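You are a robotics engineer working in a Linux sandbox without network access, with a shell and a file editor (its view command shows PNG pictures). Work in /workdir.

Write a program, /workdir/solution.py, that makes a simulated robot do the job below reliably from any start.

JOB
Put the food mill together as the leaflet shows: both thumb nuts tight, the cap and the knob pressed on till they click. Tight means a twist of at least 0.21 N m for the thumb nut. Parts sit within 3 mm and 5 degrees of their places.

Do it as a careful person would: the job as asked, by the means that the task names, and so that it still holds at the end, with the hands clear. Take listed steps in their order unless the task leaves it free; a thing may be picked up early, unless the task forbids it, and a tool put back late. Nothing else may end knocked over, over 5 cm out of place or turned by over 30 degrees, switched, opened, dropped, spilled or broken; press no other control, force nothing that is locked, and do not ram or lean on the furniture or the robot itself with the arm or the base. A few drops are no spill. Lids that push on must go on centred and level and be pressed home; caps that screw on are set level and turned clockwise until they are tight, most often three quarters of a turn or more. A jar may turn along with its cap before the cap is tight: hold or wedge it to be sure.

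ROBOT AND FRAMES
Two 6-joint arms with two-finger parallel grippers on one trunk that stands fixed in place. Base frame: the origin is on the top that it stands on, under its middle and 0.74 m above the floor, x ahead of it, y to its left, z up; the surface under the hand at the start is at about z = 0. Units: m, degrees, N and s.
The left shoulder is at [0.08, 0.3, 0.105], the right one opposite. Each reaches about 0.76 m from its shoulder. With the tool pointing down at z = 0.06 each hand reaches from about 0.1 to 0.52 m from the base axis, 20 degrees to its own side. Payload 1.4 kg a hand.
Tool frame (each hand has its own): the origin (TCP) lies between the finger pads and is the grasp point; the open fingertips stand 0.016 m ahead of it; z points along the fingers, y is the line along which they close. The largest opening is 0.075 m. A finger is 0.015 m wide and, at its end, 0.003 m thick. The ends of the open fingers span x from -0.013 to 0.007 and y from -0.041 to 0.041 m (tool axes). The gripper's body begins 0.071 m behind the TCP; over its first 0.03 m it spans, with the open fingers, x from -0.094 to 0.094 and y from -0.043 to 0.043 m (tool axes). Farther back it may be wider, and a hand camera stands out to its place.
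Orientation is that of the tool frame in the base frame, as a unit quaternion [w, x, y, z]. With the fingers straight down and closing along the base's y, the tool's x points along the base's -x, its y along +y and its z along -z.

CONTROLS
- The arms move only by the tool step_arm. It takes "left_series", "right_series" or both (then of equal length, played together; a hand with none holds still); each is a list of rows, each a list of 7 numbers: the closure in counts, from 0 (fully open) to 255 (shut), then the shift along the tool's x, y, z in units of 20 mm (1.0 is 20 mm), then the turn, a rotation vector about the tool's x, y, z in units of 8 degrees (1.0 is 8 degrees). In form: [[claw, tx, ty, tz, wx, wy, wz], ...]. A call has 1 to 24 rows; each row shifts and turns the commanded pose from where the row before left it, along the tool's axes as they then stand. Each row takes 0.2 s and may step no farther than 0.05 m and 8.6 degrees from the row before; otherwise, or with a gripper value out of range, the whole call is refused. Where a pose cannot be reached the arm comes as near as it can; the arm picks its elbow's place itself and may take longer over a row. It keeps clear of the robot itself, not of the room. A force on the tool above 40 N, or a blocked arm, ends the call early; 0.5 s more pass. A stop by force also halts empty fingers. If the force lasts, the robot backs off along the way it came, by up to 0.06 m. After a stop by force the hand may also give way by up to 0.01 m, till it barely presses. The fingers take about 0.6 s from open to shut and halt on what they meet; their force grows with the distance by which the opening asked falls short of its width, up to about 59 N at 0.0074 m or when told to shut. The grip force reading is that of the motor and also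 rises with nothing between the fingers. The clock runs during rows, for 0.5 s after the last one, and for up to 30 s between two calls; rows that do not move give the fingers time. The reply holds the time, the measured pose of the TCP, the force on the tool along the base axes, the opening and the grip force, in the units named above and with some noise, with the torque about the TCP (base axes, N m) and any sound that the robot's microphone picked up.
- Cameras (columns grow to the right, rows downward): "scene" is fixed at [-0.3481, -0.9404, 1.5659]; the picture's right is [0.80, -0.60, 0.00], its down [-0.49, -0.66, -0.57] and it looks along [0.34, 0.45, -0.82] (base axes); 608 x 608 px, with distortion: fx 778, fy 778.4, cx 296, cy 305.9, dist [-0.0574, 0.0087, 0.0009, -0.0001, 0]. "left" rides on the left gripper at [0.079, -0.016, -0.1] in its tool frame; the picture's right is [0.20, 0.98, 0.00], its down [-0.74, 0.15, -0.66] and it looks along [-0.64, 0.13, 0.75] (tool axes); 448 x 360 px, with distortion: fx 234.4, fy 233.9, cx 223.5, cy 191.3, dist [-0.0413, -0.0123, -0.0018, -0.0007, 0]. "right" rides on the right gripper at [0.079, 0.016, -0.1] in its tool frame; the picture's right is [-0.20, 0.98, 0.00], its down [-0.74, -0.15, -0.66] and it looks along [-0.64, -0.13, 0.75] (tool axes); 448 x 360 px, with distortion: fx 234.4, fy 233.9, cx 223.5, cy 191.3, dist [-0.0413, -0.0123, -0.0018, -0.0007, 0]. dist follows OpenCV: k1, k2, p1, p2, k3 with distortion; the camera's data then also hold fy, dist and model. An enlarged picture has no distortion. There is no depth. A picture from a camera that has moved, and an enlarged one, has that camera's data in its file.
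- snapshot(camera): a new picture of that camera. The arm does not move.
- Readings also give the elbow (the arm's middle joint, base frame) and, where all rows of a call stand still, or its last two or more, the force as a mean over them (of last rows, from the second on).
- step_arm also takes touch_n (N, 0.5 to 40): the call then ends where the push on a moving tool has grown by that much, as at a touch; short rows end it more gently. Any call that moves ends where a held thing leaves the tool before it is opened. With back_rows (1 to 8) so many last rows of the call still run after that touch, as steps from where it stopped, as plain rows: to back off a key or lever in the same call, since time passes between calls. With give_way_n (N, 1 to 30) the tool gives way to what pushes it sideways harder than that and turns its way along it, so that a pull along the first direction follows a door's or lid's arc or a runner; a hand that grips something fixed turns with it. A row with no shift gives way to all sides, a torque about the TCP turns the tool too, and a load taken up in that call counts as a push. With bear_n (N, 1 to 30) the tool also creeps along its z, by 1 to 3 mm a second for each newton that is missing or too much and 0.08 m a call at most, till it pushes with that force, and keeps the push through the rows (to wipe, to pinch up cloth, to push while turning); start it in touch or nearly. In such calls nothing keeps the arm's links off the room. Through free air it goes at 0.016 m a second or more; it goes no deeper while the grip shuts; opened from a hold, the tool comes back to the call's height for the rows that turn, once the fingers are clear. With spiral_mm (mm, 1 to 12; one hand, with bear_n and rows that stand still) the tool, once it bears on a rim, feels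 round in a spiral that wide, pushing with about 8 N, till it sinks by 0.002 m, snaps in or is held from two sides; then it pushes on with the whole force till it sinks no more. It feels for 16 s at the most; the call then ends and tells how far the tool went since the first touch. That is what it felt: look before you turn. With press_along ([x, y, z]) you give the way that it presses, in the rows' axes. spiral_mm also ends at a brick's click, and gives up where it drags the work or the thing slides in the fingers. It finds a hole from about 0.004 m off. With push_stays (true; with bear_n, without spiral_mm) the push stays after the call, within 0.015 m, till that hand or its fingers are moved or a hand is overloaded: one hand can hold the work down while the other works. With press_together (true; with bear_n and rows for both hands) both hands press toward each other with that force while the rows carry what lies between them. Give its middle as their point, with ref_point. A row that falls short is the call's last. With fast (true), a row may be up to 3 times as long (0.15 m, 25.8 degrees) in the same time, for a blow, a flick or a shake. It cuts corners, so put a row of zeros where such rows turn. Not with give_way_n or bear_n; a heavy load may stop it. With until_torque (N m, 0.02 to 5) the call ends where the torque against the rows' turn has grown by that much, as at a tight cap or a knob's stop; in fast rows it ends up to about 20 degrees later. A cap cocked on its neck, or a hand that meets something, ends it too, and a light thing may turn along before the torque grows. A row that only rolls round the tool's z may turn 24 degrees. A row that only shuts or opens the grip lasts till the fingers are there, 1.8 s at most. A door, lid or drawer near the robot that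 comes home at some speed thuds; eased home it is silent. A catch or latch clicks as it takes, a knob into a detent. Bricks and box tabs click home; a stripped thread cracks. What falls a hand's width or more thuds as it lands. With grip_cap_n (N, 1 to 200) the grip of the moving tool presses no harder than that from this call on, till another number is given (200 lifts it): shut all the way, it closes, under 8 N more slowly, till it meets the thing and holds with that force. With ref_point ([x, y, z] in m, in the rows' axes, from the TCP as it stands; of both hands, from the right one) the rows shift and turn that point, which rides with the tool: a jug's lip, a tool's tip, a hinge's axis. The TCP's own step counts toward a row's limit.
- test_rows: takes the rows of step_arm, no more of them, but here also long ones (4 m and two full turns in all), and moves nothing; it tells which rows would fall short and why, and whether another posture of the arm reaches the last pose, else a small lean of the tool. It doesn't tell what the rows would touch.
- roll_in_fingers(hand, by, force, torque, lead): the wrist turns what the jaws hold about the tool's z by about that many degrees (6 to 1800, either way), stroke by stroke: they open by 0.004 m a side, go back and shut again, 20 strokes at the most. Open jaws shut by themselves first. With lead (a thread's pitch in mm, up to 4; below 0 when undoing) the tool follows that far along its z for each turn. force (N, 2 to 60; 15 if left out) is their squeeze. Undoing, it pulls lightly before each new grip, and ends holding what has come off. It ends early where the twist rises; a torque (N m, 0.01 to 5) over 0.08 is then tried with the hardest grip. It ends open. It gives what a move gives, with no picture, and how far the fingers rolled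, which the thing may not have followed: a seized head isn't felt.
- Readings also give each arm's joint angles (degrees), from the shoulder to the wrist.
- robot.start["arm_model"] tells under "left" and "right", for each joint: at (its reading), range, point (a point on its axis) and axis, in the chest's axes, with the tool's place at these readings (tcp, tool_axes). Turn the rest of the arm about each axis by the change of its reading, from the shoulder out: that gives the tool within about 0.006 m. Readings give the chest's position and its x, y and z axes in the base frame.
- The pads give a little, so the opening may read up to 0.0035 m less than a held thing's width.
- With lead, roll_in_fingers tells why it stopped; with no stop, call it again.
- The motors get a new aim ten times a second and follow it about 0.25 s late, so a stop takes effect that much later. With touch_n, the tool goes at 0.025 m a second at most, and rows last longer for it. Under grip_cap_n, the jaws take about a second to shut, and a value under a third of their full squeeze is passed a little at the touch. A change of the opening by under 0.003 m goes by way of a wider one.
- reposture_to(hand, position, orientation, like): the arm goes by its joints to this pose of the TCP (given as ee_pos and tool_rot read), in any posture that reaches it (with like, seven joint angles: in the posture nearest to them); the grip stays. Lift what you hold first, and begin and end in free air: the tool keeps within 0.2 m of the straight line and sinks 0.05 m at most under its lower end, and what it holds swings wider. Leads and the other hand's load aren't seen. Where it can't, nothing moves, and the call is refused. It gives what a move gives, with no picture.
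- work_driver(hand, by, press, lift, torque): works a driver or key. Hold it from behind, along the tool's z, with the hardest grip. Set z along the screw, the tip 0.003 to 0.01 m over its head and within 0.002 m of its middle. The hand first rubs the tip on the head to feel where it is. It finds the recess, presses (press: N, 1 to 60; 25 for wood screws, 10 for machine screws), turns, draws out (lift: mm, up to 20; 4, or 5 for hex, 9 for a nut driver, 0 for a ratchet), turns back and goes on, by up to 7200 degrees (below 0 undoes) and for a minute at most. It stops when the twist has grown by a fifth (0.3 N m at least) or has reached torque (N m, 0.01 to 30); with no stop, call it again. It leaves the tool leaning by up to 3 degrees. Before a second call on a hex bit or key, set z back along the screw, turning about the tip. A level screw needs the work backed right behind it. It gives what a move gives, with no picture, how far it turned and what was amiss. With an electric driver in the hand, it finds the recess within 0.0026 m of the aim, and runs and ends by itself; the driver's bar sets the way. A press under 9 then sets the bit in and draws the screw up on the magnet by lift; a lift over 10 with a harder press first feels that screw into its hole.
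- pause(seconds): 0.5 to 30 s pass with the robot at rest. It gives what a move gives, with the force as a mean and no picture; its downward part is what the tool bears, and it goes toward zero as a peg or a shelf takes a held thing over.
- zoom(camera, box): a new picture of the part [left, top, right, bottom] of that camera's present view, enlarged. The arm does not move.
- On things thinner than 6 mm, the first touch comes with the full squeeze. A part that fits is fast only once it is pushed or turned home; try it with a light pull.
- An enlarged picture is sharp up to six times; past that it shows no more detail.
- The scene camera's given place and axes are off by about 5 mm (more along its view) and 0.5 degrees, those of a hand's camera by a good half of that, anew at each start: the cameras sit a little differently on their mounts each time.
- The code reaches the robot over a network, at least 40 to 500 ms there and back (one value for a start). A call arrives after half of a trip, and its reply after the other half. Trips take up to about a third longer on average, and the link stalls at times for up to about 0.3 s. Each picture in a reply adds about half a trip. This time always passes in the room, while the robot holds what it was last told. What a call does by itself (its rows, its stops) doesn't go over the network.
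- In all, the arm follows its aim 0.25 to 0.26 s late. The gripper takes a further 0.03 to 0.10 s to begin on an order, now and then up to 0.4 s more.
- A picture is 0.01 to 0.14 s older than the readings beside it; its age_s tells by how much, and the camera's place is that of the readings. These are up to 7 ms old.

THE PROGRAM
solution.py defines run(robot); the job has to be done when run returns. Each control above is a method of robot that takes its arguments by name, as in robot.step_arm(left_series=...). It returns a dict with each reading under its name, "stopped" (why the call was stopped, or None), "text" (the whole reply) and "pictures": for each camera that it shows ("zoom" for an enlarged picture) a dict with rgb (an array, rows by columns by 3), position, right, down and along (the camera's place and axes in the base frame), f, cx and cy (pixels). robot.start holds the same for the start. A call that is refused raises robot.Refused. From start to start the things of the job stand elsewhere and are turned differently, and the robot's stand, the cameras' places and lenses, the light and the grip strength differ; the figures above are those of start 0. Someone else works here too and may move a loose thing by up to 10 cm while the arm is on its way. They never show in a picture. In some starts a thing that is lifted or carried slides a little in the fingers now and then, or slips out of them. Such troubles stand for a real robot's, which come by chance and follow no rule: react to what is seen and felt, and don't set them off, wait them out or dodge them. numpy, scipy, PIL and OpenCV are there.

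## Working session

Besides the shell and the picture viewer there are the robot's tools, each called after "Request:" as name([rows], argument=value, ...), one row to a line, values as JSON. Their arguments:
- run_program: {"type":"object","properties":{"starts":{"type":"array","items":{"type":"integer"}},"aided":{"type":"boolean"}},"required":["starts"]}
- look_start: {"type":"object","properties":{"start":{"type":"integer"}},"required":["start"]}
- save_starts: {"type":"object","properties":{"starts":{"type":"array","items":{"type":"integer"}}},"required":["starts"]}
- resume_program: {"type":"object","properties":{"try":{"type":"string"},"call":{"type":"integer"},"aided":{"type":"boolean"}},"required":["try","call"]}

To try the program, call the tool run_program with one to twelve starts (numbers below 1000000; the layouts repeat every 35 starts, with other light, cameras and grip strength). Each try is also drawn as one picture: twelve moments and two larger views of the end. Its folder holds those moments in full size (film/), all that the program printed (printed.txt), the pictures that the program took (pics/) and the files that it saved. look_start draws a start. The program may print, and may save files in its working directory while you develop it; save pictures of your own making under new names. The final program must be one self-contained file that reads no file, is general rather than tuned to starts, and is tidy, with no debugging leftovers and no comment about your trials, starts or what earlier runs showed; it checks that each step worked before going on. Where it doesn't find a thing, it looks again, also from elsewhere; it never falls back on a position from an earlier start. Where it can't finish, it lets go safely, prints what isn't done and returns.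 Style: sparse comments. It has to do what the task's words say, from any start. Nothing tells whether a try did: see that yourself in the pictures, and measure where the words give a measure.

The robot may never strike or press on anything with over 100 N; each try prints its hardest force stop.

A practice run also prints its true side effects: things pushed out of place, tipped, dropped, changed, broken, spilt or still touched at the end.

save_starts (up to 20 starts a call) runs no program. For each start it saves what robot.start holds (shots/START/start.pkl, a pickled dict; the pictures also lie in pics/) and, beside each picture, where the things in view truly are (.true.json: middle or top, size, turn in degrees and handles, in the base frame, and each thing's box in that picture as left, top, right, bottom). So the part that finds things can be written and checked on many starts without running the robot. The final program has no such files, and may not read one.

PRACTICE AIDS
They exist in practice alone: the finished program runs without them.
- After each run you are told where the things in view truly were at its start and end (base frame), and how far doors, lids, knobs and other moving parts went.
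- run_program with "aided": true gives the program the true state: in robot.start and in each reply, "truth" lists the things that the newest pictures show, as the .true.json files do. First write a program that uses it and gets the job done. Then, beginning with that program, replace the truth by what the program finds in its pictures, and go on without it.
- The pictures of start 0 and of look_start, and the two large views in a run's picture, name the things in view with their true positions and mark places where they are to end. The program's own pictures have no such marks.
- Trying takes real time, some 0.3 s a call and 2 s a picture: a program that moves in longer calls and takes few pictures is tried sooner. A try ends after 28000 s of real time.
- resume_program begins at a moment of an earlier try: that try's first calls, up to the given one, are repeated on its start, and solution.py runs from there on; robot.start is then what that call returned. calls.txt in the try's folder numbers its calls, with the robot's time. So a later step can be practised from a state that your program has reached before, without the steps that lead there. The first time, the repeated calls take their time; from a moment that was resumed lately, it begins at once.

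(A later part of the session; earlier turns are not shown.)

```bash
cd /workdir; cat src/90_job.py
```

```text
# ---------------------------------------------------------------- the job

class Seat:
    """Where a part goes (mm): its place on the host, how far it slides on, how high over the seat it is clear of all."""

    def __init__(self, job, kind, host, x, z, travel, clear, sight):
        self.job, self.kind, self.host_kind, self.place = job, kind, host, shift([x * MM, 0, z * MM])
        self.travel, self.clear, self.sight = travel * MM, clear * MM, sight * MM
        self.turns = {'hopper': HALVES, 'bridge': HALVES, 'paddle': QUARTERS, 'crank': QUARTERS}.get(kind, ROUND)
        self.lean = 2 if kind == 'nut' else 8                                           # degrees, while it enters
        self.wobble = (9 if kind in ('nut', 'crank') else 4.5) * DEG                    # till it is fastened
        self.wiggle = {'hopper': 1.2, 'bridge': 1.2, 'crank': 22}.get(kind, 0) * DEG    # helps it on
        xs = [-ROD_X, ROD_X] if kind in ('hopper', 'bridge') else [0]
        self.mouths = np.array([[x, 0, 56 * (kind == 'hopper')] for x in xs]) * MM

    def host(self):
        return next(b for b in [self.job.foot] + self.job.mounted if b.kind == self.host_kind)

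    def frame(self):
        return self.host().T @ self.place

    def marks(self, T):
        """Where to look at the part in this pose."""
        return move(T, self.mouths + (len(self.mouths) == 1) * SHAPES[self.kind].middle / 2)

    def costs(self):
        """The crank is best set along the bridge, which then bears it when the knob is pressed on."""
        return 15.0 * (self.kind == 'crank') * abs(each(self.frame(), self.turns)[:, :3, 0] @ self.job.foot.T[:3, 1])


# In the leaflet's order. The knob goes before the cap, which the crank could lever off while the knob is pressed on.
STEPS = [('tube', 'foot', -ROD_X, 28.5, 124.7, 140, 55), ('tube', 'foot', ROD_X, 28.5, 124.7, 140, 55),
         ('bowl', 'foot', 0, 29.2, 9, 31, 125), ('hopper', 'foot', 0, 68.7, 28.5, 45, 55),
         ('sieve', 'hopper', 0, 3, 12, 70, 95), ('paddle', 'sieve', 0, 3, 20.5, 68, 95),
         ('bush', 'paddle', 0, 25.3, 62, 74, 55), ('bridge', 'foot', 0, 127.2, 26, 46, 55),
         ('nut', 'foot', -ROD_X, 137.4, 15.8, 31, 45), ('nut', 'foot', ROD_X, 137.4, 15.8, 31, 45),
         ('crank', 'paddle', 0, 65, 22.4, 35, 75), ('knob', 'crank', 62.4, 10.9, 20, 33, 50),
         ('cap', 'paddle', 0, 76, 11.4, 26, 45)]
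NUT_PLAY = 8 * MM       # a nut drops freely to this height over its seat; there the thread begins


class Job(Hands):
    home = None         # where the scene camera last saw the foot

    def find_stack(self):
        """Fits the stack to the scene camera's picture, in case it has been pushed or moved."""
        stack, others = self.stack(), self.standing() + [self.held(arm) for arm in self.loads]
        self.home = self.foot.T if self.home is None else self.home
        carry(stack, self.home @ inv(self.foot.T))
        view, fits = self.zoom(None, self.foot.middle, 0.24), []
        for widely in (False, True) if view and Outline(view, self.foot, others).share > 0.25 else ():
            if widely:
                poses, shifts = self.home @ turn(2, degrees(-60, 61, 2.5)), lattice(0.12, 3 * MM)
                score = votes(view, FOOT, poses, shifts, 3 * MM, view.mask(view.obstacles(())))
                m, k = np.unravel_index(score.argmax(), score.shape)
                carry(stack, shift(shifts[k]) @ poses[m] @ inv(self.foot.T))
            level = loose(stack, self.foot.middle, [3, 3, 0.01], [0.01, 0.01, 2])
            fits.append((agreement(align([(view, b) for b in stack], [level], (5, 3, 1.5), others)) - 0.15 * widely, self.foot.T))
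            if fits[-1][0] > 0.55:
                break
        fit, T = max(fits + [(0.4, self.home)], key=lambda found: found[0])
        log('stack', [round(f, 2) for f, _ in fits], (T - self.home)[:2, 3] / MM, rotvec(T @ inv(self.home))[2] / DEG)  # DEV
        if norm((T - self.home)[:3, 3]) > 5 * MM:
            carry(stack, self.home @ inv(self.foot.T))
            self.unseen = np.where(self.shadow(stack), self.floor, self.unseen)
        carry(stack, T @ inv(self.foot.T))
        self.home = T

    def watch(self, arm, seat, scatter=0.0):
        """Brings this arm's camera to where it has the seat in view, from another side than the working hand's."""
        worker, marks = self.other(arm), seat.marks(seat.frame() @ rise(seat.travel))
        point = marks.mean(0) + UP * max(0.12 - marks[0, 2], 0) * (seat.kind != 'bowl')
        space = Space(stamp(self.heights(), [self.held(a) for a in self.loads]), arm, worker)
        q, cameras = self.outlooks(arm, space, point, 0.24, 0.62, 0.13)
        rays, own = cameras[:, :3, 3] - point, (worker.tool() @ worker.lens)[:3, 3] - point
        slope = 45 if seat.kind in ('sieve', 'paddle', 'bowl') else 68
        costs = (4 * norm(rays, axis=1) + 2 * abs(angle(rays, UP) - slope * DEG) - np.sin(angle(rays, own))
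                 + 40 * np.maximum(0.07 - space.from_robot(q), 0) + 0.4 * travel_time(arm, q)
                 + scatter * (angle(rays, (arm.tool() @ arm.lens)[:3, 3] - point) < 20 * DEG))
        order = np.argsort(costs)[:30]
        blocked = [1 - np.mean([self.open_to(cameras[k], mark, 0.015, arm) for mark in marks]) for k in order]
        any(self.go(arm, q[k], space) for k in order[np.argsort(costs[order] + 3 * np.array(blocked))][:4])

    def measure(self, arm, part, seat):
        """Fits part and stack, as this arm has them, to enlarged pictures from all cameras. Gives how well the part fits."""
        mark(self, 'measure', arm, part, seat)  # DEV
        stack, marks, others = self.stack(), seat.marks(part.T), self.standing([part]) + [part]
        own, *foreign = [list(filter(None, [self.zoom(eye, spot, seat.sight) for spot in marks]))
                         for eye in (arm, self.other(arm), None)]
        own += [self.snap(arm)] if not own or part.mesh.radius > 0.06 else []
        foreign = list(filter(None, foreign))
        views, holding, before = sum(foreign, own), arm in self.loads, part.T
        carry(stack + [part] * (not holding), best_step(stack, own, others, lattice(7 * MM, 0.75 * MM), MM))
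        for group in foreign:
            carry(group, self.foot.T @ inv(self.home))
            shifts = lattice((6 if group[0].arm else 3) * MM, 0.75 * MM) @ group[0].T[:3, :3].T
            step = best_step(stack, group, others, shifts, MM)
            carry(group, inv(step))
        if holding:
            freedoms = [self.find_in_hand(arm, part, views, others)]
        else:
            tilts = part.T @ leaning(np.arange(4) * min(6, 0.3 / part.mesh.radius), min(6, 0.3 / part.mesh.radius)) @ inv(part.T)
            shifts = lattice(6 * MM, 1.2 * MM, np.arange(-2, 11) * 1.2 * MM)
            find_spin(part, views, 24)
            carry([part], best_step([part], views, others, shifts, 1.4 * MM, tilts))
            find_spin(part, views, 24)
            freedoms = [loose([part], part.T[:3, 3], 2, 2)]
        freedoms += [loose(group, group[0].T[:3, 3], 1.5, 0.3) for group in foreign]
        freedoms.append(loose(stack, np.mean(marks, 0), [2, 2, 1], [0.15, 0.15, 1]))
        if seat.host() is not self.foot:
            if seat.kind in ('crank', 'knob'):
                find_spin(seat.host(), views, 24)
            freedoms.append(loose([seat.host()], seat.host().T[:3, 3], [0.5, 0.5, 0.3], [1, 1, 6]))
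        outlines = align([(v, b) for v in views for b in stack + [part]], freedoms, (3, 1.8, 1), others, count=150)
        fit, backdrop = (agreement([o for o in outlines if (o.body is part) == wanted]) for wanted in (True, False))
        log('measure', part.kind, [len(g) for g in [own] + foreign], float(fit), float(backdrop), 'moved', (part.T - before)[:3, 3] / MM, rotvec(inv(arm.tool()) @ part.T @ inv(before) @ arm.tool()) / DEG, 'st', np.round((self.foot.T - self.home)[:3, 3] / MM, 1))  # DEV
        keep_fit(views, stack + [part], others, 'measure')  # DEV
        if holding:
            if backdrop < 0.3 or fit < 0.22:
                raise Trouble(f'the {part.kind} or the mill is not where it should be')
            self.loads[arm].T = inv(arm.tool()) @ part.T
        return fit

    def course(self, arm, seat, twist, heights, nudges=np.eye(4)):
        """The postures in which the held part is at these heights over its seat."""
        poses = seat.frame() @ rise(np.atleast_1d(heights)) @ nudges @ twist
        hinges = poses[:, :3, 0] if seat.kind == 'bridge' else None
        q, _ = arm.lean(poses @ inv(self.loads[arm].T), move(poses, seat.mouths.mean(0)), 25, hinges)
        if np.isnan(q).any():
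            raise Trouble(f'the seat of the {seat.kind} is out of reach')
        return q

    def offset(self, seat, part):
        """How far the part's holes are beside their axes at most, and how high they are over the seat."""
        P = move(inv(seat.frame()) @ part.T, seat.mouths)
        return min(norm((P - seat.mouths * way)[:, :2], axis=1).max() for way in (1, -1)), (P - seat.mouths)[:, 2]

    def height(self, arm, seat):
        return self.offset(seat, self.held(arm))[1].max()

    def slide(self, arm, seat, twist, height, pace=0.15):
        now = self.offset(seat, self.held(arm))[1].mean()
        arm.glide(self.course(arm, seat, twist, np.linspace(now, height, int(abs(now - height) / (4 * MM)) + 2)[1:]), pace)
        return self.height(arm, seat)

    def hover(self, arm, seat, twist):
        self.find_stack()
        if not self.go(arm, self.course(arm, seat, twist, seat.clear)[0]):
            raise Trouble(f'there is no free way to the seat of the {seat.kind}')
        self.watch(self.other(arm), seat)
        self.measure(arm, self.held(arm), seat)
        self.slide(arm, seat, twist, seat.travel + 4 * MM, 0.25)
        checkpoint(self, 'hover_' + seat.kind, arm, seat, twist)  # DEV

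    def line_up(self, arm, seat, twist):
        """Brings the held part just over its guide."""
        error = 0.0
        for attempt in range(4):
            self.measure(arm, self.held(arm), seat)
            beside, heights = self.offset(seat, self.held(arm))
            if heights.min() < seat.travel + MM and max(beside, error) > 2.5 * MM:
                self.lift(arm, seat.travel + 6 * MM - heights.min())
            tool = arm.tool(self.course(arm, seat, twist, seat.travel + 3 * MM)[0])
            error = arm.settle(tool, move(self.loads[arm].T, seat.mouths), 0.6 * MM, 2.5 * MM, 4)
            log('line up', beside / MM, (heights - seat.travel) / MM, 'settled', error / MM)  # DEV
            if beside < 4 * MM and error < (1.5 + attempt / 2) * MM:
                return
        raise Trouble(f'the {seat.kind} cannot be lined up with its seat')

    def rub(self, arm, seat, twist, height, reach):
        """Bears lightly on the held part and draws it to and fro across its guide; gives its height."""
        phase = np.linspace(0, 1, 24)
        across = turn(2, np.pi * (phase + 2 * rng.random()))[:, :3, 0] * reach * np.sin(7 * np.pi * phase)[:, None]
        nudges = shift(across) @ turn(2, seat.wiggle * np.sin(4 * np.pi * phase))
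        arm.trace(self.course(arm, seat, twist, height - 5 * MM, nudges))
        log('rubbed', height / MM, self.height(arm, seat) / MM, self.offset(seat, self.held(arm))[0] / MM, arm.force)  # DEV
        return self.height(arm, seat)

    def descend(self, arm, seat, twist, bottom):
        """Slides the held part down its guide and rubs it free where it catches; gives the height that it gets to."""
        height, rubs = seat.travel, 0
        while rubs < (3 if height > bottom + 4.5 * MM else 1):
            goal = max(height - max(8 * MM, 0.8 * (seat.travel - height)), bottom - 4 * MM)
            height = self.slide(arm, seat, twist, goal, 0.08 if height > seat.travel - 4 * MM else 0.15)
            log('slid', goal / MM, height / MM, self.offset(seat, self.held(arm))[0] / MM, arm.force)  # DEV
            if height > max(goal + 4.5 * MM, bottom + 2 * MM):
                caught, height = height, self.rub(arm, seat, twist, height, (4 + 1.5 * rubs) * MM)
                rubs = 0 if height < caught - 2.5 * MM else rubs + 1
            if height < bottom + 2 * MM:
                break
        return height

    def lower(self, arm, seat, twist, bottom=0.0):
        for attempt in range(3):
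            self.line_up(arm, seat, twist)
            height = self.descend(arm, seat, twist, bottom)
            if height > bottom + 3 * MM or seat.kind == 'nut':
                self.measure(arm, self.held(arm), seat)
                height = self.height(arm, seat)
                log('reached', height / MM)  # DEV
            if height < bottom + 3.5 * MM:
                return
            self.slide(arm, seat, twist, seat.travel + 4 * MM, 0.2)
            self.watch(self.other(arm), seat, 2)
        raise Trouble(f'the {seat.kind} does not go down onto its seat')

    def clicked(self):
        return bool(self.sounds) and self.sounds[-1] != 'pop'

    def press_on(self, arm, seat, twist):
        self.sounds.clear()
        self.lower(arm, seat, twist, seat.travel - 8 * MM)
        for depth in np.arange(5, 36, 6) * MM:
            if not self.clicked():
                height = self.slide(arm, seat, twist, -depth, 0.12)
                log('pressed', depth / MM, height / MM, arm.force)  # DEV
        arm.relax()
        if not self.clicked():
            raise Trouble(f'the {seat.kind} does not click home')

    def seated(self, arm, seat, part, bottom=0.0):
        """Looks, if in doubt also from another side, whether the part is down on its seat."""
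        for attempt in range(2):
            if attempt:
                self.watch(self.other(arm), seat, 2)
            fit = self.measure(arm, part, seat)
            beside, heights = self.offset(seat, part)
            tilt = angle(part.T[:3, 2], self.foot.T[:3, 2])
            log('seated?', seat.kind, float(fit), beside / MM, heights / MM, float(tilt / DEG))  # DEV
            if fit > 0.3 and beside < 4 * MM and abs(heights - bottom).max() < 3 * MM + bottom / 4 and tilt < seat.wobble:
                return True
        return False

    def insert(self, arm, seat, twist):
        """Sets the held part on its seat and lets go of it. Gives the part if it is well seated."""
        self.hover(arm, seat, twist)
        pressed, bottom = seat.kind in ('cap', 'knob'), NUT_PLAY * (seat.kind == 'nut')
        if pressed:
            self.press_on(arm, seat, twist)
        else:
            self.lower(arm, seat, twist, bottom)
        part = self.let_go(arm)
        if not (self.clicked() if pressed else self.seated(arm, seat, part, bottom)):
            raise Trouble(f'the {seat.kind} is not well seated')
        if part.kind not in UNROUND:
            part.T = part.T @ turn(2, np.arctan2(*(self.foot.T[:3, 0] @ part.T[:3, 1::-1])))
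        self.mounted.append(part)
        return part

    def drop_load(self, arm, seat):
        """Notes where a part that left the fingers is likely to be, and draws the hand away."""
        part = self.held(arm)
        del self.loads[arm]
        self.last_seen[part.kind] = part.middle
        mark(self, 'drop_load', arm, part)  # DEV
        arm.grip(part.grip.opening)
        self.lift(arm, max(self.clearance(part), 0.03))
        beside, heights = self.offset(seat, part) if seat else (1, None)
        ground = self.floor.ravel()[cells(part.middle)]
        carry([part], rise(-heights.mean() if beside < 0.012 else ground - move(part.T, part.mesh.points)[:, 2].min()))
        self.parts.append(part)

    def recover(self, seat, twist, keep):
        """Draws the hands away from the mill. A part that is still held is kept or laid aside."""
        for arm in list(self.loads):
            try:
                if not self.loads[arm].grip.holds(arm.width):
                    raise Slip
                if twist is not None:
                    beside, heights = self.offset(seat, self.held(arm))
                    if beside < 0.04 and heights.min() < seat.clear - 3 * MM:
                        self.lift(arm, seat.clear - heights.min())
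                self.park(self.other(arm))
                if keep:
                    self.park(arm)
                else:
                    self.lay_aside(arm)
            except Slip:
                self.drop_load(arm, seat)

    def mount(self, seat):
        """Fetches a part and sets it on its seat, by way of a rest if it has to be gripped anew."""
        part, twist, troubles, upset, fresh, self.shunned = None, None, 0, False, True, []
        for attempt in range(14):
            try:
                if upset:
                    self.recover(seat, twist, fresh and twist is not None)
                upset, fresh = False, not self.loads
                if fresh:
                    twist = None
                    part = self.locate(seat.kind, lambda b: norm(b.middle - seat.frame()[:3, 3]) - self.on_stack(b))
                    if part is None:
                        break
                    plan = self.plan(part, seat, troubles / 2)
                    self.pick(plan, part)
                    if not plan.final:
                        self.put_down(plan.arm, plan.goal)
                        continue
                    twist = plan.goal
                return self.insert(plan.arm, seat, twist)
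            except Trouble as trouble:
                log('TROUBLE', trouble)  # DEV
                upset, troubles = True, troubles + 1
        self.recover(seat, twist, False)
        raise Trouble(f'the {seat.kind} ' + ('could not be put on' if part else 'is not to be found'))

    def stroke(self, arm, seat, nut):
        """The longest run of postures in which this hand turns clockwise about the nut."""
        space, runs = Space(self.heights([nut]), arm, self.other(arm), self.other(arm).parked), [(0, np.zeros((0, 6)))]
        for pitch in (0, -6, 6, -12, -18):
            grasp = rise(0.012) @ DOWN @ turn(1, pitch * DEG) @ rise(-0.011)
            q = arm.solve(seat.frame() @ turn(2, degrees(360, -361, -7.5)) @ grasp)
            ok = arm.leeway(q) > 3
            ok[ok] = space.clear(q[ok], 2 * MM, 0.05, under=0) & (space.from_robot(q[ok]) > 0.015)
            runs += [(b - a - abs(pitch) / 2, q[a:b]) for a, b in np.flatnonzero(np.diff(np.r_[0, ok, 0])).reshape(-1, 2)]
        return max(runs, key=lambda run: run[0])[1]

    def grip_nut(self, arm, path, at, force):
        """Opens, goes back to this posture of the stroke and grips."""
        arm.grip(0.05)
        arm.anchor()
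        now = abs(path - arm.q).max(1).argmin()
        if now != at:
            arm.glide(path[np.linspace(now, at, abs(now - at) + 1).astype(int)[1:]], 2.7, fast=True)
        arm.settle(arm.tool(path[at]), sideways=1.5 * MM, height=2 * MM, tries=1 + (force > 20))
        arm.grip(0, grip_cap_n=force)
        if not GRIPS['nut'].holds(arm.width):
            raise Trouble('the fingers missed the nut')

    def tighten(self, arm, seat, path):
        """Turns on in small steps with a hard grip, till the wrist's lag and its torque both show a firm twist."""
        self.grip_nut(arm, path, len(path) // 3, 200)
        start, axis = arm.tool(), seat.frame()
        for turned in degrees(3, 31, 2.5):
            arm.trace(np.array([arm.solve(spin(-turned * axis[:3, 2], axis[:3, 3]) @ start)] * 3))
            lag = abs(arm.aim - arm.reading)[5]
            log('tighten', turned / DEG, lag / DEG, arm.moment[2], true('nut'))  # DEV
            if lag > 3.5 * DEG and arm.moment[2] > 0.5 or lag > 4.8 * DEG:
                arm.relax()
                return True
        return False

    def screw_down(self, seat, nut):
        """Runs the nut down stroke by stroke and tightens it."""
        for attempt in range(4):
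            self.find_stack()
            arm = max(self.arms, key=lambda a: len(self.stroke(a, seat, nut)) - 10 * norm((a.base - nut.middle)[:2]))
            try:
                path, tight = self.stroke(arm, seat, nut), False
                if len(path) < 6:
                    raise Trouble('no hand can turn the nut')
                self.park(self.other(arm))
                arm.grip(0.05)
                self.approach(arm, arm.tool(path[len(path) // 2]), 'nut')
                self.measure(arm, nut, seat)
                path = max(self.stroke(arm, seat, nut), path[:6], key=len)
                log('stroke', arm.name, len(path))  # DEV
                self.follow(arm, arm.tool(path[len(path) // 2]) @ rise(-np.linspace(0.035, 0, 5)))
                for _ in range(420 // len(path)):
                    self.grip_nut(arm, path, 0, 15)
                    reply = arm.glide(path[1:], 2.7, fast=True, until_torque=0.15)
                    log('turned', np.round((inv(seat.frame()) @ arm.tool())[:3, 3] / MM, 1), arm.moment[2], true('nut'))  # DEV
                    tight = reply['stopped'] and self.tighten(arm, seat, path)
                    if tight:
                        break
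            except Trouble as trouble:
                log('TROUBLE', trouble)  # DEV
            arm.grip(0.05, grip_cap_n=200)
            self.back_off(arm)
            if tight:
                carry([nut], seat.frame() @ rise(MM) @ inv(nut.T))
                if self.seated(arm, seat, nut):
                    return
        raise Trouble('a thumb nut is not tight')

    def hardship(self, part, obstacles):
        """The least cost of taking the part if these bodies stood there too."""
        parts, self.parts, self.squeeze, self.shunned = self.parts, self.parts + obstacles, part.middle, []
        cost = self.takes(part, GRIPS[part.kind], self.spaces(part)).min()
        self.parts, self.squeeze = parts, None
        return cost

    def make_room(self):
        """Moves the small parts that the mill would shut in as it grows."""
        mill = [Body(SHAPES[kind], self.foot.T @ shift([x * MM, 0, z * MM])) for kind, host, x, z, *_ in STEPS if host == 'foot']
        for part in [b for b in self.parts if b.kind in ('bush', 'nut', 'knob', 'cap')]:
            later = self.hardship(part, mill)
            log('later', part.kind, float(later), float(self.hardship(part, [])))  # DEV
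            if later > 12 and norm((part.middle - self.foot.middle)[:2]) < 0.2:
                try:
                    if self.inspect(part)[0]:
                        plan = self.plan(part, None, 0)
                        self.pick(plan, part)
                        self.put_down(plan.arm, plan.goal)
                except Trouble as trouble:
                    log('TROUBLE', trouble)  # DEV
                    self.recover(None, None, False)

    def assemble(self):
        self.get_bearings()
        log('parts', *[f'{b.kind}{b.middle}' for b in self.parts])  # DEV
        checkpoint(self, 'step_')  # DEV
        self.make_room()
        for step in STEPS:
            self.do(Seat(self, *step))

    def do(self, seat):
        checkpoint(self, f'step{len(self.mounted)}')  # DEV
        log('=== step', len(self.mounted), seat.kind)  # DEV
        part = self.mount(seat)
        if seat.kind == 'nut':
            self.screw_down(seat, part)
        log('TRUE', true(seat.kind))  # DEV

    def stand_clear(self):
        """Lays down whatever is held and draws both arms back."""
        for arm in self.arms:
            for action in ([self.lay_aside] if arm in self.loads else []) + [self.park]:
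                try:
                    action(arm)
                except Trouble as trouble:
                    print(f'While standing clear: {trouble}.')


def run(robot):
    robot = Tape(robot)  # DEV
    job = Job(robot)
    try:
        job.assemble()
    except (Trouble, robot.Refused) as trouble:
        left = [step[0] for step in STEPS[len(job.mounted):]]
        print(f'Not done: {trouble}. Parts still to be put on: {", ".join(left) or "none"}.')
        log('GAVE UP', trouble)  # DEV
    except Exception:  # DEV
        import traceback; log(traceback.format_exc()); print('FAILED')  # DEV
    else:
        print('The food mill is put together.')
    job.stand_clear()
    log('END')  # DEV
```

```bash
cd /workdir; cat src/85_hands.py
```

```text
# ---------------------------------------------------------------- picking up and putting down

STANDS = 0.01       # the height of the stands on which bridge and crank lie ready


def travel_time(arm, q):
    return abs((q - arm.q) * [1.5, 1, 1, 1, 1, 0.7]).max(-1)


Plan = namedtuple('Plan', 'cost arm start grip grasp goal final')


class Hands(Survey):
    """Takes parts up and puts them down."""

    def __init__(self, robot):
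        super().__init__(robot)
        self.mounted, self.origin, self.last_seen, self.shunned = [], None, {}, []

    def stack(self):
        return [self.foot] + self.mounted

    def on_stack(self, part):
        x, y, z = abs(move(inv(self.foot.T), part.middle))
        return x < 0.125 and y < 0.08 and z > FOOT_TOP * MM

    def close_ups(self, point, radius, count=2, slope=40):
        """Whole and enlarged views of a place, from so many sides."""
        wholes, zooms = [], []
        for arm in sorted(self.arms, key=lambda arm: abs(norm((point - arm.base)[:2]) - 0.15)):
            if len(zooms) < count and arm not in self.loads and self.park(self.other(arm)):
                space = self.space(arm)
                q, cameras = self.outlooks(arm, space, point, 0.15 + radius, 0.34 + radius, radius + 0.02)
                rays = cameras[:, :3, 3] - point
                costs = travel_time(arm, q) + 5 * norm(rays, axis=1) + 2 * abs(angle(rays, UP) - slope * DEG)
                for _ in range(min(len(q), count + 3)):
                    crowded = sum(6 * np.maximum(slope * DEG - angle(rays, v.T[:3, 3] - point), 0) for v in zooms)
                    k = (costs + crowded).argmin()
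                    costs[k] += 100
                    if len(zooms) < count and self.go(arm, q[k], space):
                        wholes.append(self.tint(self.snap(arm)))
                        zooms += [self.tint(view) for view in [self.zoom(arm, point, radius + 0.025)] if view]
        return wholes, zooms

    def register(self, views):
        """Shifts each camera till the mill is where it sees it."""
        for view in views:
            shifts = lattice(6 * MM, 0.75 * MM) @ view.T[:3, :3].T
            carry([view], inv(best_step(self.stack(), [view], self.standing(), shifts, MM)))

    def set_on_ground(self, part, views):
        """Depth is what the pictures tell least well; the ground under the part tells it better."""
        up, dots = UP * np.sign(part.T[2, 2]), part.mesh.dots(4 * MM)
        if angle(part.T[:3, 2], up) < 5 * DEG:
            carry([part], spin(np.cross(part.T[:3, 2], up), part.middle))
        P = move(part.T, dots)
        gaps = np.array([(P[:, 2] - edge(self.floor, np.ones((5, 5))).ravel()[cells(P)]).min() for edge in (cv2.dilate, cv2.erode)])
        gap = np.clip(0, *(gaps - STANDS * (part.kind in ('bridge', 'crank') and gaps[0] > 4 * MM)))
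        ray = np.mean([unit(view.T[:3, 3] - part.middle) for view in views], axis=0)
        log('ground', gaps / MM) if abs(gap) > 3 * MM else None  # DEV
        if abs(gap) < 7 * MM:
            carry([part], shift(-gap * ray / ray[2]))

    def inspect(self, part):
        """Measures the part from close by. Gives whether it is there, and the pictures of its surroundings."""
        mark(self, 'inspect', part)  # DEV
        others, poses, lying = self.standing([part]), [part.T], not self.on_stack(part)
        wholes, views = self.close_ups(part.middle, part.mesh.radius, *((2, 40) if lying else (3, 30)))
        self.carve(wholes)
        if not views:
            return False, wholes
        for view in views:
            view.unknown = view.flags
        if lying:
            attitudes = np.vstack([way[3] for way in LOOKS[part.kind][1]])
            if part.mesh.radius > 0.04:
                attitudes = turn(2, degrees(-12, 13, 2)) @ pose(part.T[:3, :3], [0, 0, 0])
            poses += [T for _, T in self.guesses(part.kind, attitudes, part.middle[:2], views)]
        else:
            self.register(views)
            poses.append(best_step([part], views, others, lattice(9 * MM, 1.5 * MM, np.arange(-6, 13, 2) * MM), 1.5 * MM, caution=0.3) @ part.T)
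        found, likeness = self.recognise(part.kind, poses, views, others)
        log('inspect', part.kind, float(likeness), found.middle, (found.middle - part.middle) / MM, float(angle(found.T[:3, 2], UP) / DEG))  # DEV
        keep_fit(views, [found], others, 'inspect')  # DEV
        if likeness < (0.45 if lying else 0.38):
            return False, wholes
        part.T = found.T
        if lying:
            self.set_on_ground(part, views)
        return True, wholes

    def look_around(self, kind, views, place):
        """Searches the ground for what is missing: near this place, or else everywhere."""
        spots = self.spots()
        spots = spots if place is None else spots[norm(spots[:, :2] - place[:2], axis=1) < 0.14]
        self.ceiling = 0.07
        try:
            for arm in self.arms:
                if len(spots) and norm(spots - arm.base, axis=1).min() < 0.35 and self.park(self.other(arm)):
                    views += self.tour(arm, spots, 9 if place is None else 4, [v.T for v in views])
        finally:
            self.ceiling = 0.0
        self.take_stock(views, place)

    def look_closely(self, kind, views, place):
        """Searches all that stands around this place for a fallen part."""
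        place = np.r_[place[:2], 0.07 if norm((place - self.foot.middle)[:2]) < 0.1 else 0.02]
        wholes, zooms = self.close_ups(place, 0.1, 5, 30)
        views += wholes
        self.register([view for view in zooms if Outline(view, self.foot, self.standing()).share > 0.2])
        self.parts += self.scan(kind, zooms, place, 0.135) if zooms else []

    def locate(self, kind, choose):
        """A loose part of this kind, freshly measured; None if it is nowhere to be found. choose ranks several."""
        views, done = [], 0
        for _ in range(12):
            spare = [b for b in self.parts if b.kind == kind and b not in self.mounted]
            if spare and (done > 2 or kind not in dict(self.missing()) or kind not in self.last_seen):
                part = min(spare, key=choose)
                there, wholes = self.inspect(part)
                if there:
                    return part
                self.parts.remove(part)
                self.last_seen.setdefault(kind, part.middle)
                views += wholes
            place = self.last_seen.get(kind, self.foot.middle)
            nearby = [(self.look_around, place), (self.look_closely, self.foot.middle)]
            searches = nearby[::-1 if norm((place - self.foot.middle)[:2]) < 0.1 else 1] + [(self.look_around, None)]
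            searches += [(self.look_closely, place), *nearby, (self.look_around, None)]
            if done == len(searches):
                break
            look, where = searches[done]
            mark(self, look.__name__, kind, where)  # DEV
            look(kind, views, where)
            done += 1
            log('searched', kind, look.__name__, len(views), self.missing())  # DEV
        return None

    def spaces(self, part):
        return [Space(self.heights([part]), arm, self.other(arm), self.other(arm).parked) for arm in self.arms]

    def resting_places(self, part, space):
        """Free places on level ground, the handiest first."""
        points = part.mesh.points
        base = norm(points[points[:, 2] < 2 * MM, :2] - part.mesh.middle[:2], axis=1).max()
        free = (space.heights < self.floor + MM) & ((self.unseen < self.floor + MM) | self.shadow([part]))
        room = sum(cv2.distanceTransform(np.uint8(free & (abs(self.floor - z) < MM)), cv2.DIST_L2, 5) * CELL
                   for z in (0, BOARD_TOP * MM))
        fits = np.argwhere(room[::5, ::5] > min(base, 0.05) + 0.014) * 5
        spots = np.c_[CORNER + CELL * fits, self.floor[tuple(fits.T)]]
        reach = np.array([norm(spots[:, :2] - arm.base[:2], axis=1) for arm in self.arms])
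        costs = (abs(reach - 0.3).sum(0) + 0.4 * norm(spots - part.middle, axis=1) + (reach.min(0) < 0.17)
                 - 4 * np.minimum(room[tuple(fits.T)] - base, 0.04)
                 + 0.2 * (abs(move(inv(self.foot.T), spots)[:, :2]) < [0.18, 0.13]).all(1))
        chosen = []
        for spot in spots[np.argsort(costs)]:
            if len(chosen) < 8 and all(norm(spot - other) > 0.06 for other in chosen):
                chosen.append(spot)
        return chosen

    def drops(self, grip, spot, space):
        """Per yaw and tip: the pose in which to let go of a part at this place. Also the tips, and which poses are free."""
        mesh, tips = SHAPES[grip.kind], np.outer(np.arange(0, RIGHTING[grip.kind] + 1, 9), [1, -1]).ravel()[1:]
        tips = tips if grip.kind in ('bowl', 'hopper') else np.r_[tips, 90, -90, 180]
        poses = shift(spot) @ each(ROUND, turn(grip.hinge, tips * DEG)) @ shift(-mesh.middle)
        poses = rise(spot[2] - move(poses, mesh.points)[..., 2].min(1)) @ poses
        return poses, np.tile(abs(tips), len(ROUND)), space.over(poses, mesh.dots(7 * MM), 6 * MM) > -MM

    def takes(self, part, grip, spaces):
        """Per arm, equivalent pose and grasp: the cost of taking the part. Grasps like those that failed cost more."""
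        starts, bold = equivalents(part), spaces if self.squeeze is None else self.spaces(part)
        costs = np.array([rate(b, grip, starts, self.clearance(part), 12, b is not s and s) for b, s in zip(bold, spaces)])
        for arm, tool in self.shunned:
            apart = norm(rotvec(inv(tool) @ each(starts, grip.grasps)), axis=1).reshape(len(starts), -1)
            costs[self.arms.index(arm)] += 5 * np.maximum(1 - apart / (40 * DEG), 0)
        return costs + grip.costs

    def cheapest(self, part, grip, takes, gives, goals, final):
        total = takes.min(1) + gives.min(1)
        a, n = np.unravel_index(total.argmin(), total.shape)
        start, goal = equivalents(part)[takes[a, :, n].argmin()], goals[gives[a, :, n].argmin()]
        return Plan(total[a, n] if final else 0.6 * total[a, n] + 5, self.arms[a], start, grip, grip.grasps[n], goal, final)

    def transfers(self, part, grip, spaces, gives):
        """Plans to set the part down where it can be gripped anew. gives: per arm and grasp, the cost of seating it."""
        main, takes, plans = GRIPS[part.kind], self.takes(part, grip, spaces), []
        usable = takes.min((0, 1)) < takes.min() + 12
        folds = (SYMMETRIES[part.kind][:, 2, 2] > 0).sum()
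        for spot in self.resting_places(part, spaces[0]) if usable.any() else []:
            poses, tips, free = self.drops(grip, spot, spaces[0])
            onward = np.array([rate(space, main, poses[tips == 0]) for space in spaces]) + main.costs + gives[:, None]
            onward = np.tile(onward.min((0, 2)).reshape(folds, -1).min(0), folds).repeat(len(tips) // len(ROUND))
            extra = np.where(tips < 90, onward + tips / 6, 15 + tips / 6 + 20 * (part.T[2, 2] > -0.3))
            k = free & np.isfinite(extra)
            if k.any():
                puts = np.array([rate(space, grip.only(usable), poses[k]) for space in spaces]) + extra[k, None]
                plans.append(self.cheapest(part, grip.only(usable), takes[..., usable], puts, poses[k], False))
                if plans[-1].cost < 0.6 * takes.min() + 12:
                    break
        return plans

    def plan(self, part, seat, scatter):
        """How to take the part, and whether it goes to its seat or first to a rest. Without a seat, it goes to a rest."""
        mark(self, 'plan', part, seat, scatter)  # DEV
        main, self.squeeze = GRIPS[part.kind], None
        spaces, gives, plans = self.spaces(part), np.tile(main.seat_costs, (2, 1, 1)), []
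        takes = self.takes(part, main, spaces)
        if takes.min() > 8 or scatter > 1:
            self.squeeze = part.middle
            takes = self.takes(part, main, spaces)
        if seat:
            gives = gives + [rate(s, main, each(seat.frame(), seat.turns), seat.travel, seat.lean) for s in spaces]
            gives += seat.costs()[:, None] + scatter * rng.random(gives.shape)
            plans.append(self.cheapest(part, main, takes, gives, seat.turns, True))
            log('direct', part.kind, float(plans[0].cost), plans[0].arm.name, float(takes.min()), float(gives.min()))  # DEV
        for grip in [main] + [grip for grip in MAKESHIFTS if grip.kind == part.kind]:
            if all(plan.cost > (12 if grip is main else 17) for plan in plans):
                plans += self.transfers(part, grip, spaces, gives.min(1))
        if not any(np.isfinite(plan.cost) for plan in plans):
            raise Trouble(f'there is no way to grasp the {part.kind}')
        plan = min(plans, key=lambda plan: plan.cost)
        log('plan', part.kind, float(plan.cost), plan.arm.name, plan.final, 'pitch', float(angle(plan.grasp[:3, 2], -UP) / DEG), plan.grip.costs is not main.costs, self.squeeze)  # DEV
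        return plan

    def clearance(self, part):
        """How far the part has to be raised before it can be moved sideways."""
        if not self.on_stack(part):
            return 0.012
        P = move(part.T, part.mesh.dots(4 * MM))
        return max((cv2.dilate(stamp(self.floor, self.stack()), np.ones((9, 9))).ravel()[cells(P)] - P[:, 2]).max(), 0) + 0.012

    def follow(self, arm, tools, pivots=None, hinge=None, pace=0.3, **options):
        """Goes through these tool poses, leaning outward where the arm has to."""
        hinges = None if hinge is None else np.tile(hinge, (len(tools), 1))
        q, _ = arm.lean(tools, tools[:, :3, 3] if pivots is None else pivots, 30, hinges)
        if np.isnan(q).any():
            raise Trouble('a pose is out of reach')
        return arm.glide(q, pace, **options)

    def back_off(self, arm, distance=0.045):
        self.follow(arm, arm.tool() @ rise(-np.linspace(0, distance, 6)[1:]), pace=0.4)

    def lift(self, arm, height):
        self.follow(arm, rise(np.linspace(0, height, 9)[1:]) @ arm.tool(), pace=0.35)

    def opening(self, arm, part, tool):
        """As wide as there is room to open the fingers around the part."""
        space = self.space(arm, [part])
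        for width in np.linspace(part.grip.opening, part.grip.narrow, 4):
            if space.over(rise(2 * MM)[None] @ tool, arm.hand(width).dots(9 * MM), 2 * MM)[0] > 0:
                break
        return width

    def take_away(self, part):
        """Notes that the ground is bare where the part lay, but for the stands that some lie on."""
        under = self.shadow([part])
        self.unseen[under] = np.minimum(self.unseen, self.floor + STANDS * (part.kind in ('bridge', 'crank')))[under]
        self.parts.remove(part)

    def approach(self, arm, tool, what):
        """Brings the hand to a little behind this pose."""
        behind = tool @ rise(-0.045)
        q, lean = arm.lean(behind[None], behind[None, :3, 3], 22)
        if not np.isfinite(lean[0]) or not self.go(arm, q[0]):
            raise Trouble(f'there is no free way to the {what}')

    def own_view(self, arm, part):
        return part.mesh.radius < 0.06 and self.zoom(arm, part.middle, part.mesh.radius + 0.02) or self.snap(arm)

    def pick(self, plan, part):
        arm, grasp, others = plan.arm, plan.grasp, self.standing([part])
        part.T, part.grip = plan.start, plan.grip
        self.shunned.append((arm, part.T @ grasp))
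        self.park(self.other(arm))
        arm.grip(self.opening(arm, part, part.T @ grasp))
        self.approach(arm, part.T @ grasp, part.kind)
        view, before = self.tint(self.own_view(arm, part)), part.T
        carry([part], best_step([part], [view], others, lattice(7 * MM, MM), 1.3 * MM))
        freedoms = [loose([part], part.middle, [2, 2, 0.3], [0.1, 0.1, 1.5]), depth_free(view, part.middle)]
        align([(view, part)], freedoms, (2.5, 1.2), others)
        likeness = self.likeness(part, [view], others)
        log('pregrasp', part.kind, float(likeness), (part.T - before)[:3, 3] / MM, freedoms[1].x / MM)  # DEV
        keep_fit([view], [part], others, 'pregrasp')  # DEV
        if likeness < 0.28:
            part.T = before
            raise Trouble(f'the {part.kind} is no longer where it was')
        tool = part.T @ grasp
        way = np.linspace(arm.q, arm.solve(tool), 4)[1:]
        if np.isnan(way).any() or self.space(arm).from_robot(way).min() < 0.045 and not arm.allows(way):
            raise Trouble(f'the arm cannot get at the {part.kind} this way')
        self.follow(arm, tool @ rise(-np.linspace(0.035, 0.008, 4)))
        arm.settle(tool @ rise(-0.008), sideways=1.5 * MM, height=3 * MM, tries=1)
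        arm.settle(tool, sideways=MM, height=0.9 * MM, tries=3)
        log('at grasp', (arm.tool() - tool)[:3, 3] / MM, arm.force)  # DEV
        if norm((arm.tool() - tool)[:3, 3]) > 4 * MM:
            self.back_off(arm)
            raise Trouble(f'the fingers are blocked at the {part.kind}')
        arm.grip(0, grip_cap_n=200)
        log('gripped', arm.width / MM, (arm.tool() - tool)[:3, 3] / MM)  # DEV
        if not part.grip.holds(arm.width):
            arm.grip(self.opening(arm, part, tool))
            self.back_off(arm)
            raise Trouble(f'the fingers missed the {part.kind}')
        height, self.origin = self.clearance(part), self.origin if self.on_stack(part) else part.T
        self.take_away(part)
        self.last_seen.pop(part.kind, None)
        # The jaws centre the part and square it; it can only be off in the plane of the pads.
        off = inv(arm.tool()) @ tool
        hold = shift(off[:3, 3] * [1, 0, 1]) @ turn(1, rotvec(off)[1]) @ inv(grasp)
        self.loads[arm] = Body(part.mesh, hold, part.kind, part.grip)
        self.lift(arm, height)
        if height < 0.03:
            self.back_off(arm, 0.025)
        self.check_hold(arm)

    def held(self, arm):
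        load = self.loads[arm]
        return Body(load.mesh, arm.tool() @ load.T, load.kind, load.grip)

    def let_go(self, arm):
        """Opens the fingers and draws them back; gives the part."""
        part = self.held(arm)
        arm.relax()
        arm.grip(self.opening(arm, part, arm.tool()))
        del self.loads[arm]
        self.parts.append(part)
        self.back_off(arm)
        return part

    def find_in_hand(self, arm, part, views, others):
        """Finds how the part has slid and tipped between the pads; gives the freedom that it has there."""
        if not part.grip.holds(arm.width):
            raise Slip(f'the {part.kind} has slipped out of the fingers')
        pivot, axes, thin = arm.tool()[:3, 3], arm.tool()[:3, :3], part.grip.width < 5 * MM
        tips = degrees(-27, 28, 3) if part.mesh.radius < 0.06 else degrees(-12, 12.1, 1)
        before, found = part.T, []

        def freedom():
            return loose([part], pivot, [2, 1 + thin, 2], [1 + 2 * thin, 3, 1 + 2 * thin], axes)

        for reach, step, wider, caution in ((8, 1, 1, 1), (28, 2, 1.6, 0.15)):
            part.T, shifts = before, lattice(reach * MM, step * MM, [-MM, 0, MM]) @ axes[:, [0, 2, 1]].T
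            motions = np.array([spin(wider * tip * axes[:, 1], pivot) for tip in tips])
            carry([part], best_step([part], views, others, shifts, (0.6 + 0.7 * step) * MM, motions, caution))
            find_spin(part, views, 24 * (part.kind != 'crank'))
            fit = agreement(align([(view, part) for view in views], [freedom()], (3, 1.5), others, count=100))
            found.append((fit - 0.08 * bool(found), part.T))
            if fit > 0.7:
                break
        log('  held', [round(f, 2) for f, _ in found]) if len(found) > 1 else None  # DEV
        part.T = max(found, key=lambda f: f[0])[1]
        return freedom()

    def check_hold(self, arm):
        mark(self, 'check_hold', arm)  # DEV
        part, others = self.held(arm), self.standing()
        if part.grip.askew and part.grip.holds(arm.width):
            return
        view, before = self.own_view(arm, part), part.T
        freedoms = [self.find_in_hand(arm, part, [view], others), depth_free(view, part.middle)]
        fit = agreement(align([(view, part)], freedoms, (1.8, 1), others, count=150))
        log('in hand', part.kind, float(fit), 'moved', (part.T - before)[:3, 3] / MM, rotvec(inv(arm.tool()) @ part.T @ inv(before) @ arm.tool()) / DEG, freedoms[1].x / MM)  # DEV
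        keep_fit([view], [part], others, 'hand')  # DEV
        if fit > 0.35:
            self.loads[arm].T = inv(arm.tool()) @ part.T

    def put_down(self, arm, goal):
        load = self.loads[arm]
        above = rise(0.03) @ goal @ inv(load.T)
        q, lean = arm.lean(above[None], above[None, :3, 3], 20)
        if not np.isfinite(lean[0]) or not self.go(arm, q[0]):
            raise Trouble(f'there is no free way to put the {load.kind} down')
        self.check_hold(arm)
        self.follow(arm, rise(np.linspace(0.02, 0.005, 3)) @ goal @ inv(load.T))
        arm.settle(goal @ inv(load.T), sideways=3 * MM, height=MM, tries=3)
        self.let_go(arm)

    def lay_aside(self, arm):
        """Puts the held part back where it lay, or else in a free place."""
        part, space, goals, costs = self.held(arm), self.space(arm), [self.origin[None]], [[0]]
        for rank, spot in enumerate(self.resting_places(part, space)):
            poses, tips, free = self.drops(part.grip, spot, space)
            goals, costs = goals + [poses[free]], costs + [1 + 10 * rank + tips[free]]
        goals = np.vstack(goals)[np.argsort(np.concatenate(costs))]
        q = arm.solve(goals @ inv(self.loads[arm].T))
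        for goal in goals[space.clear(q, 2 * MM, under=-2 * MM)][:6]:
            try:
                return self.put_down(arm, goal)
            except Slip:
                raise
            except Trouble:
                if arm not in self.loads:
                    return
        raise Trouble(f'there is no place to put the {part.kind} down')
```

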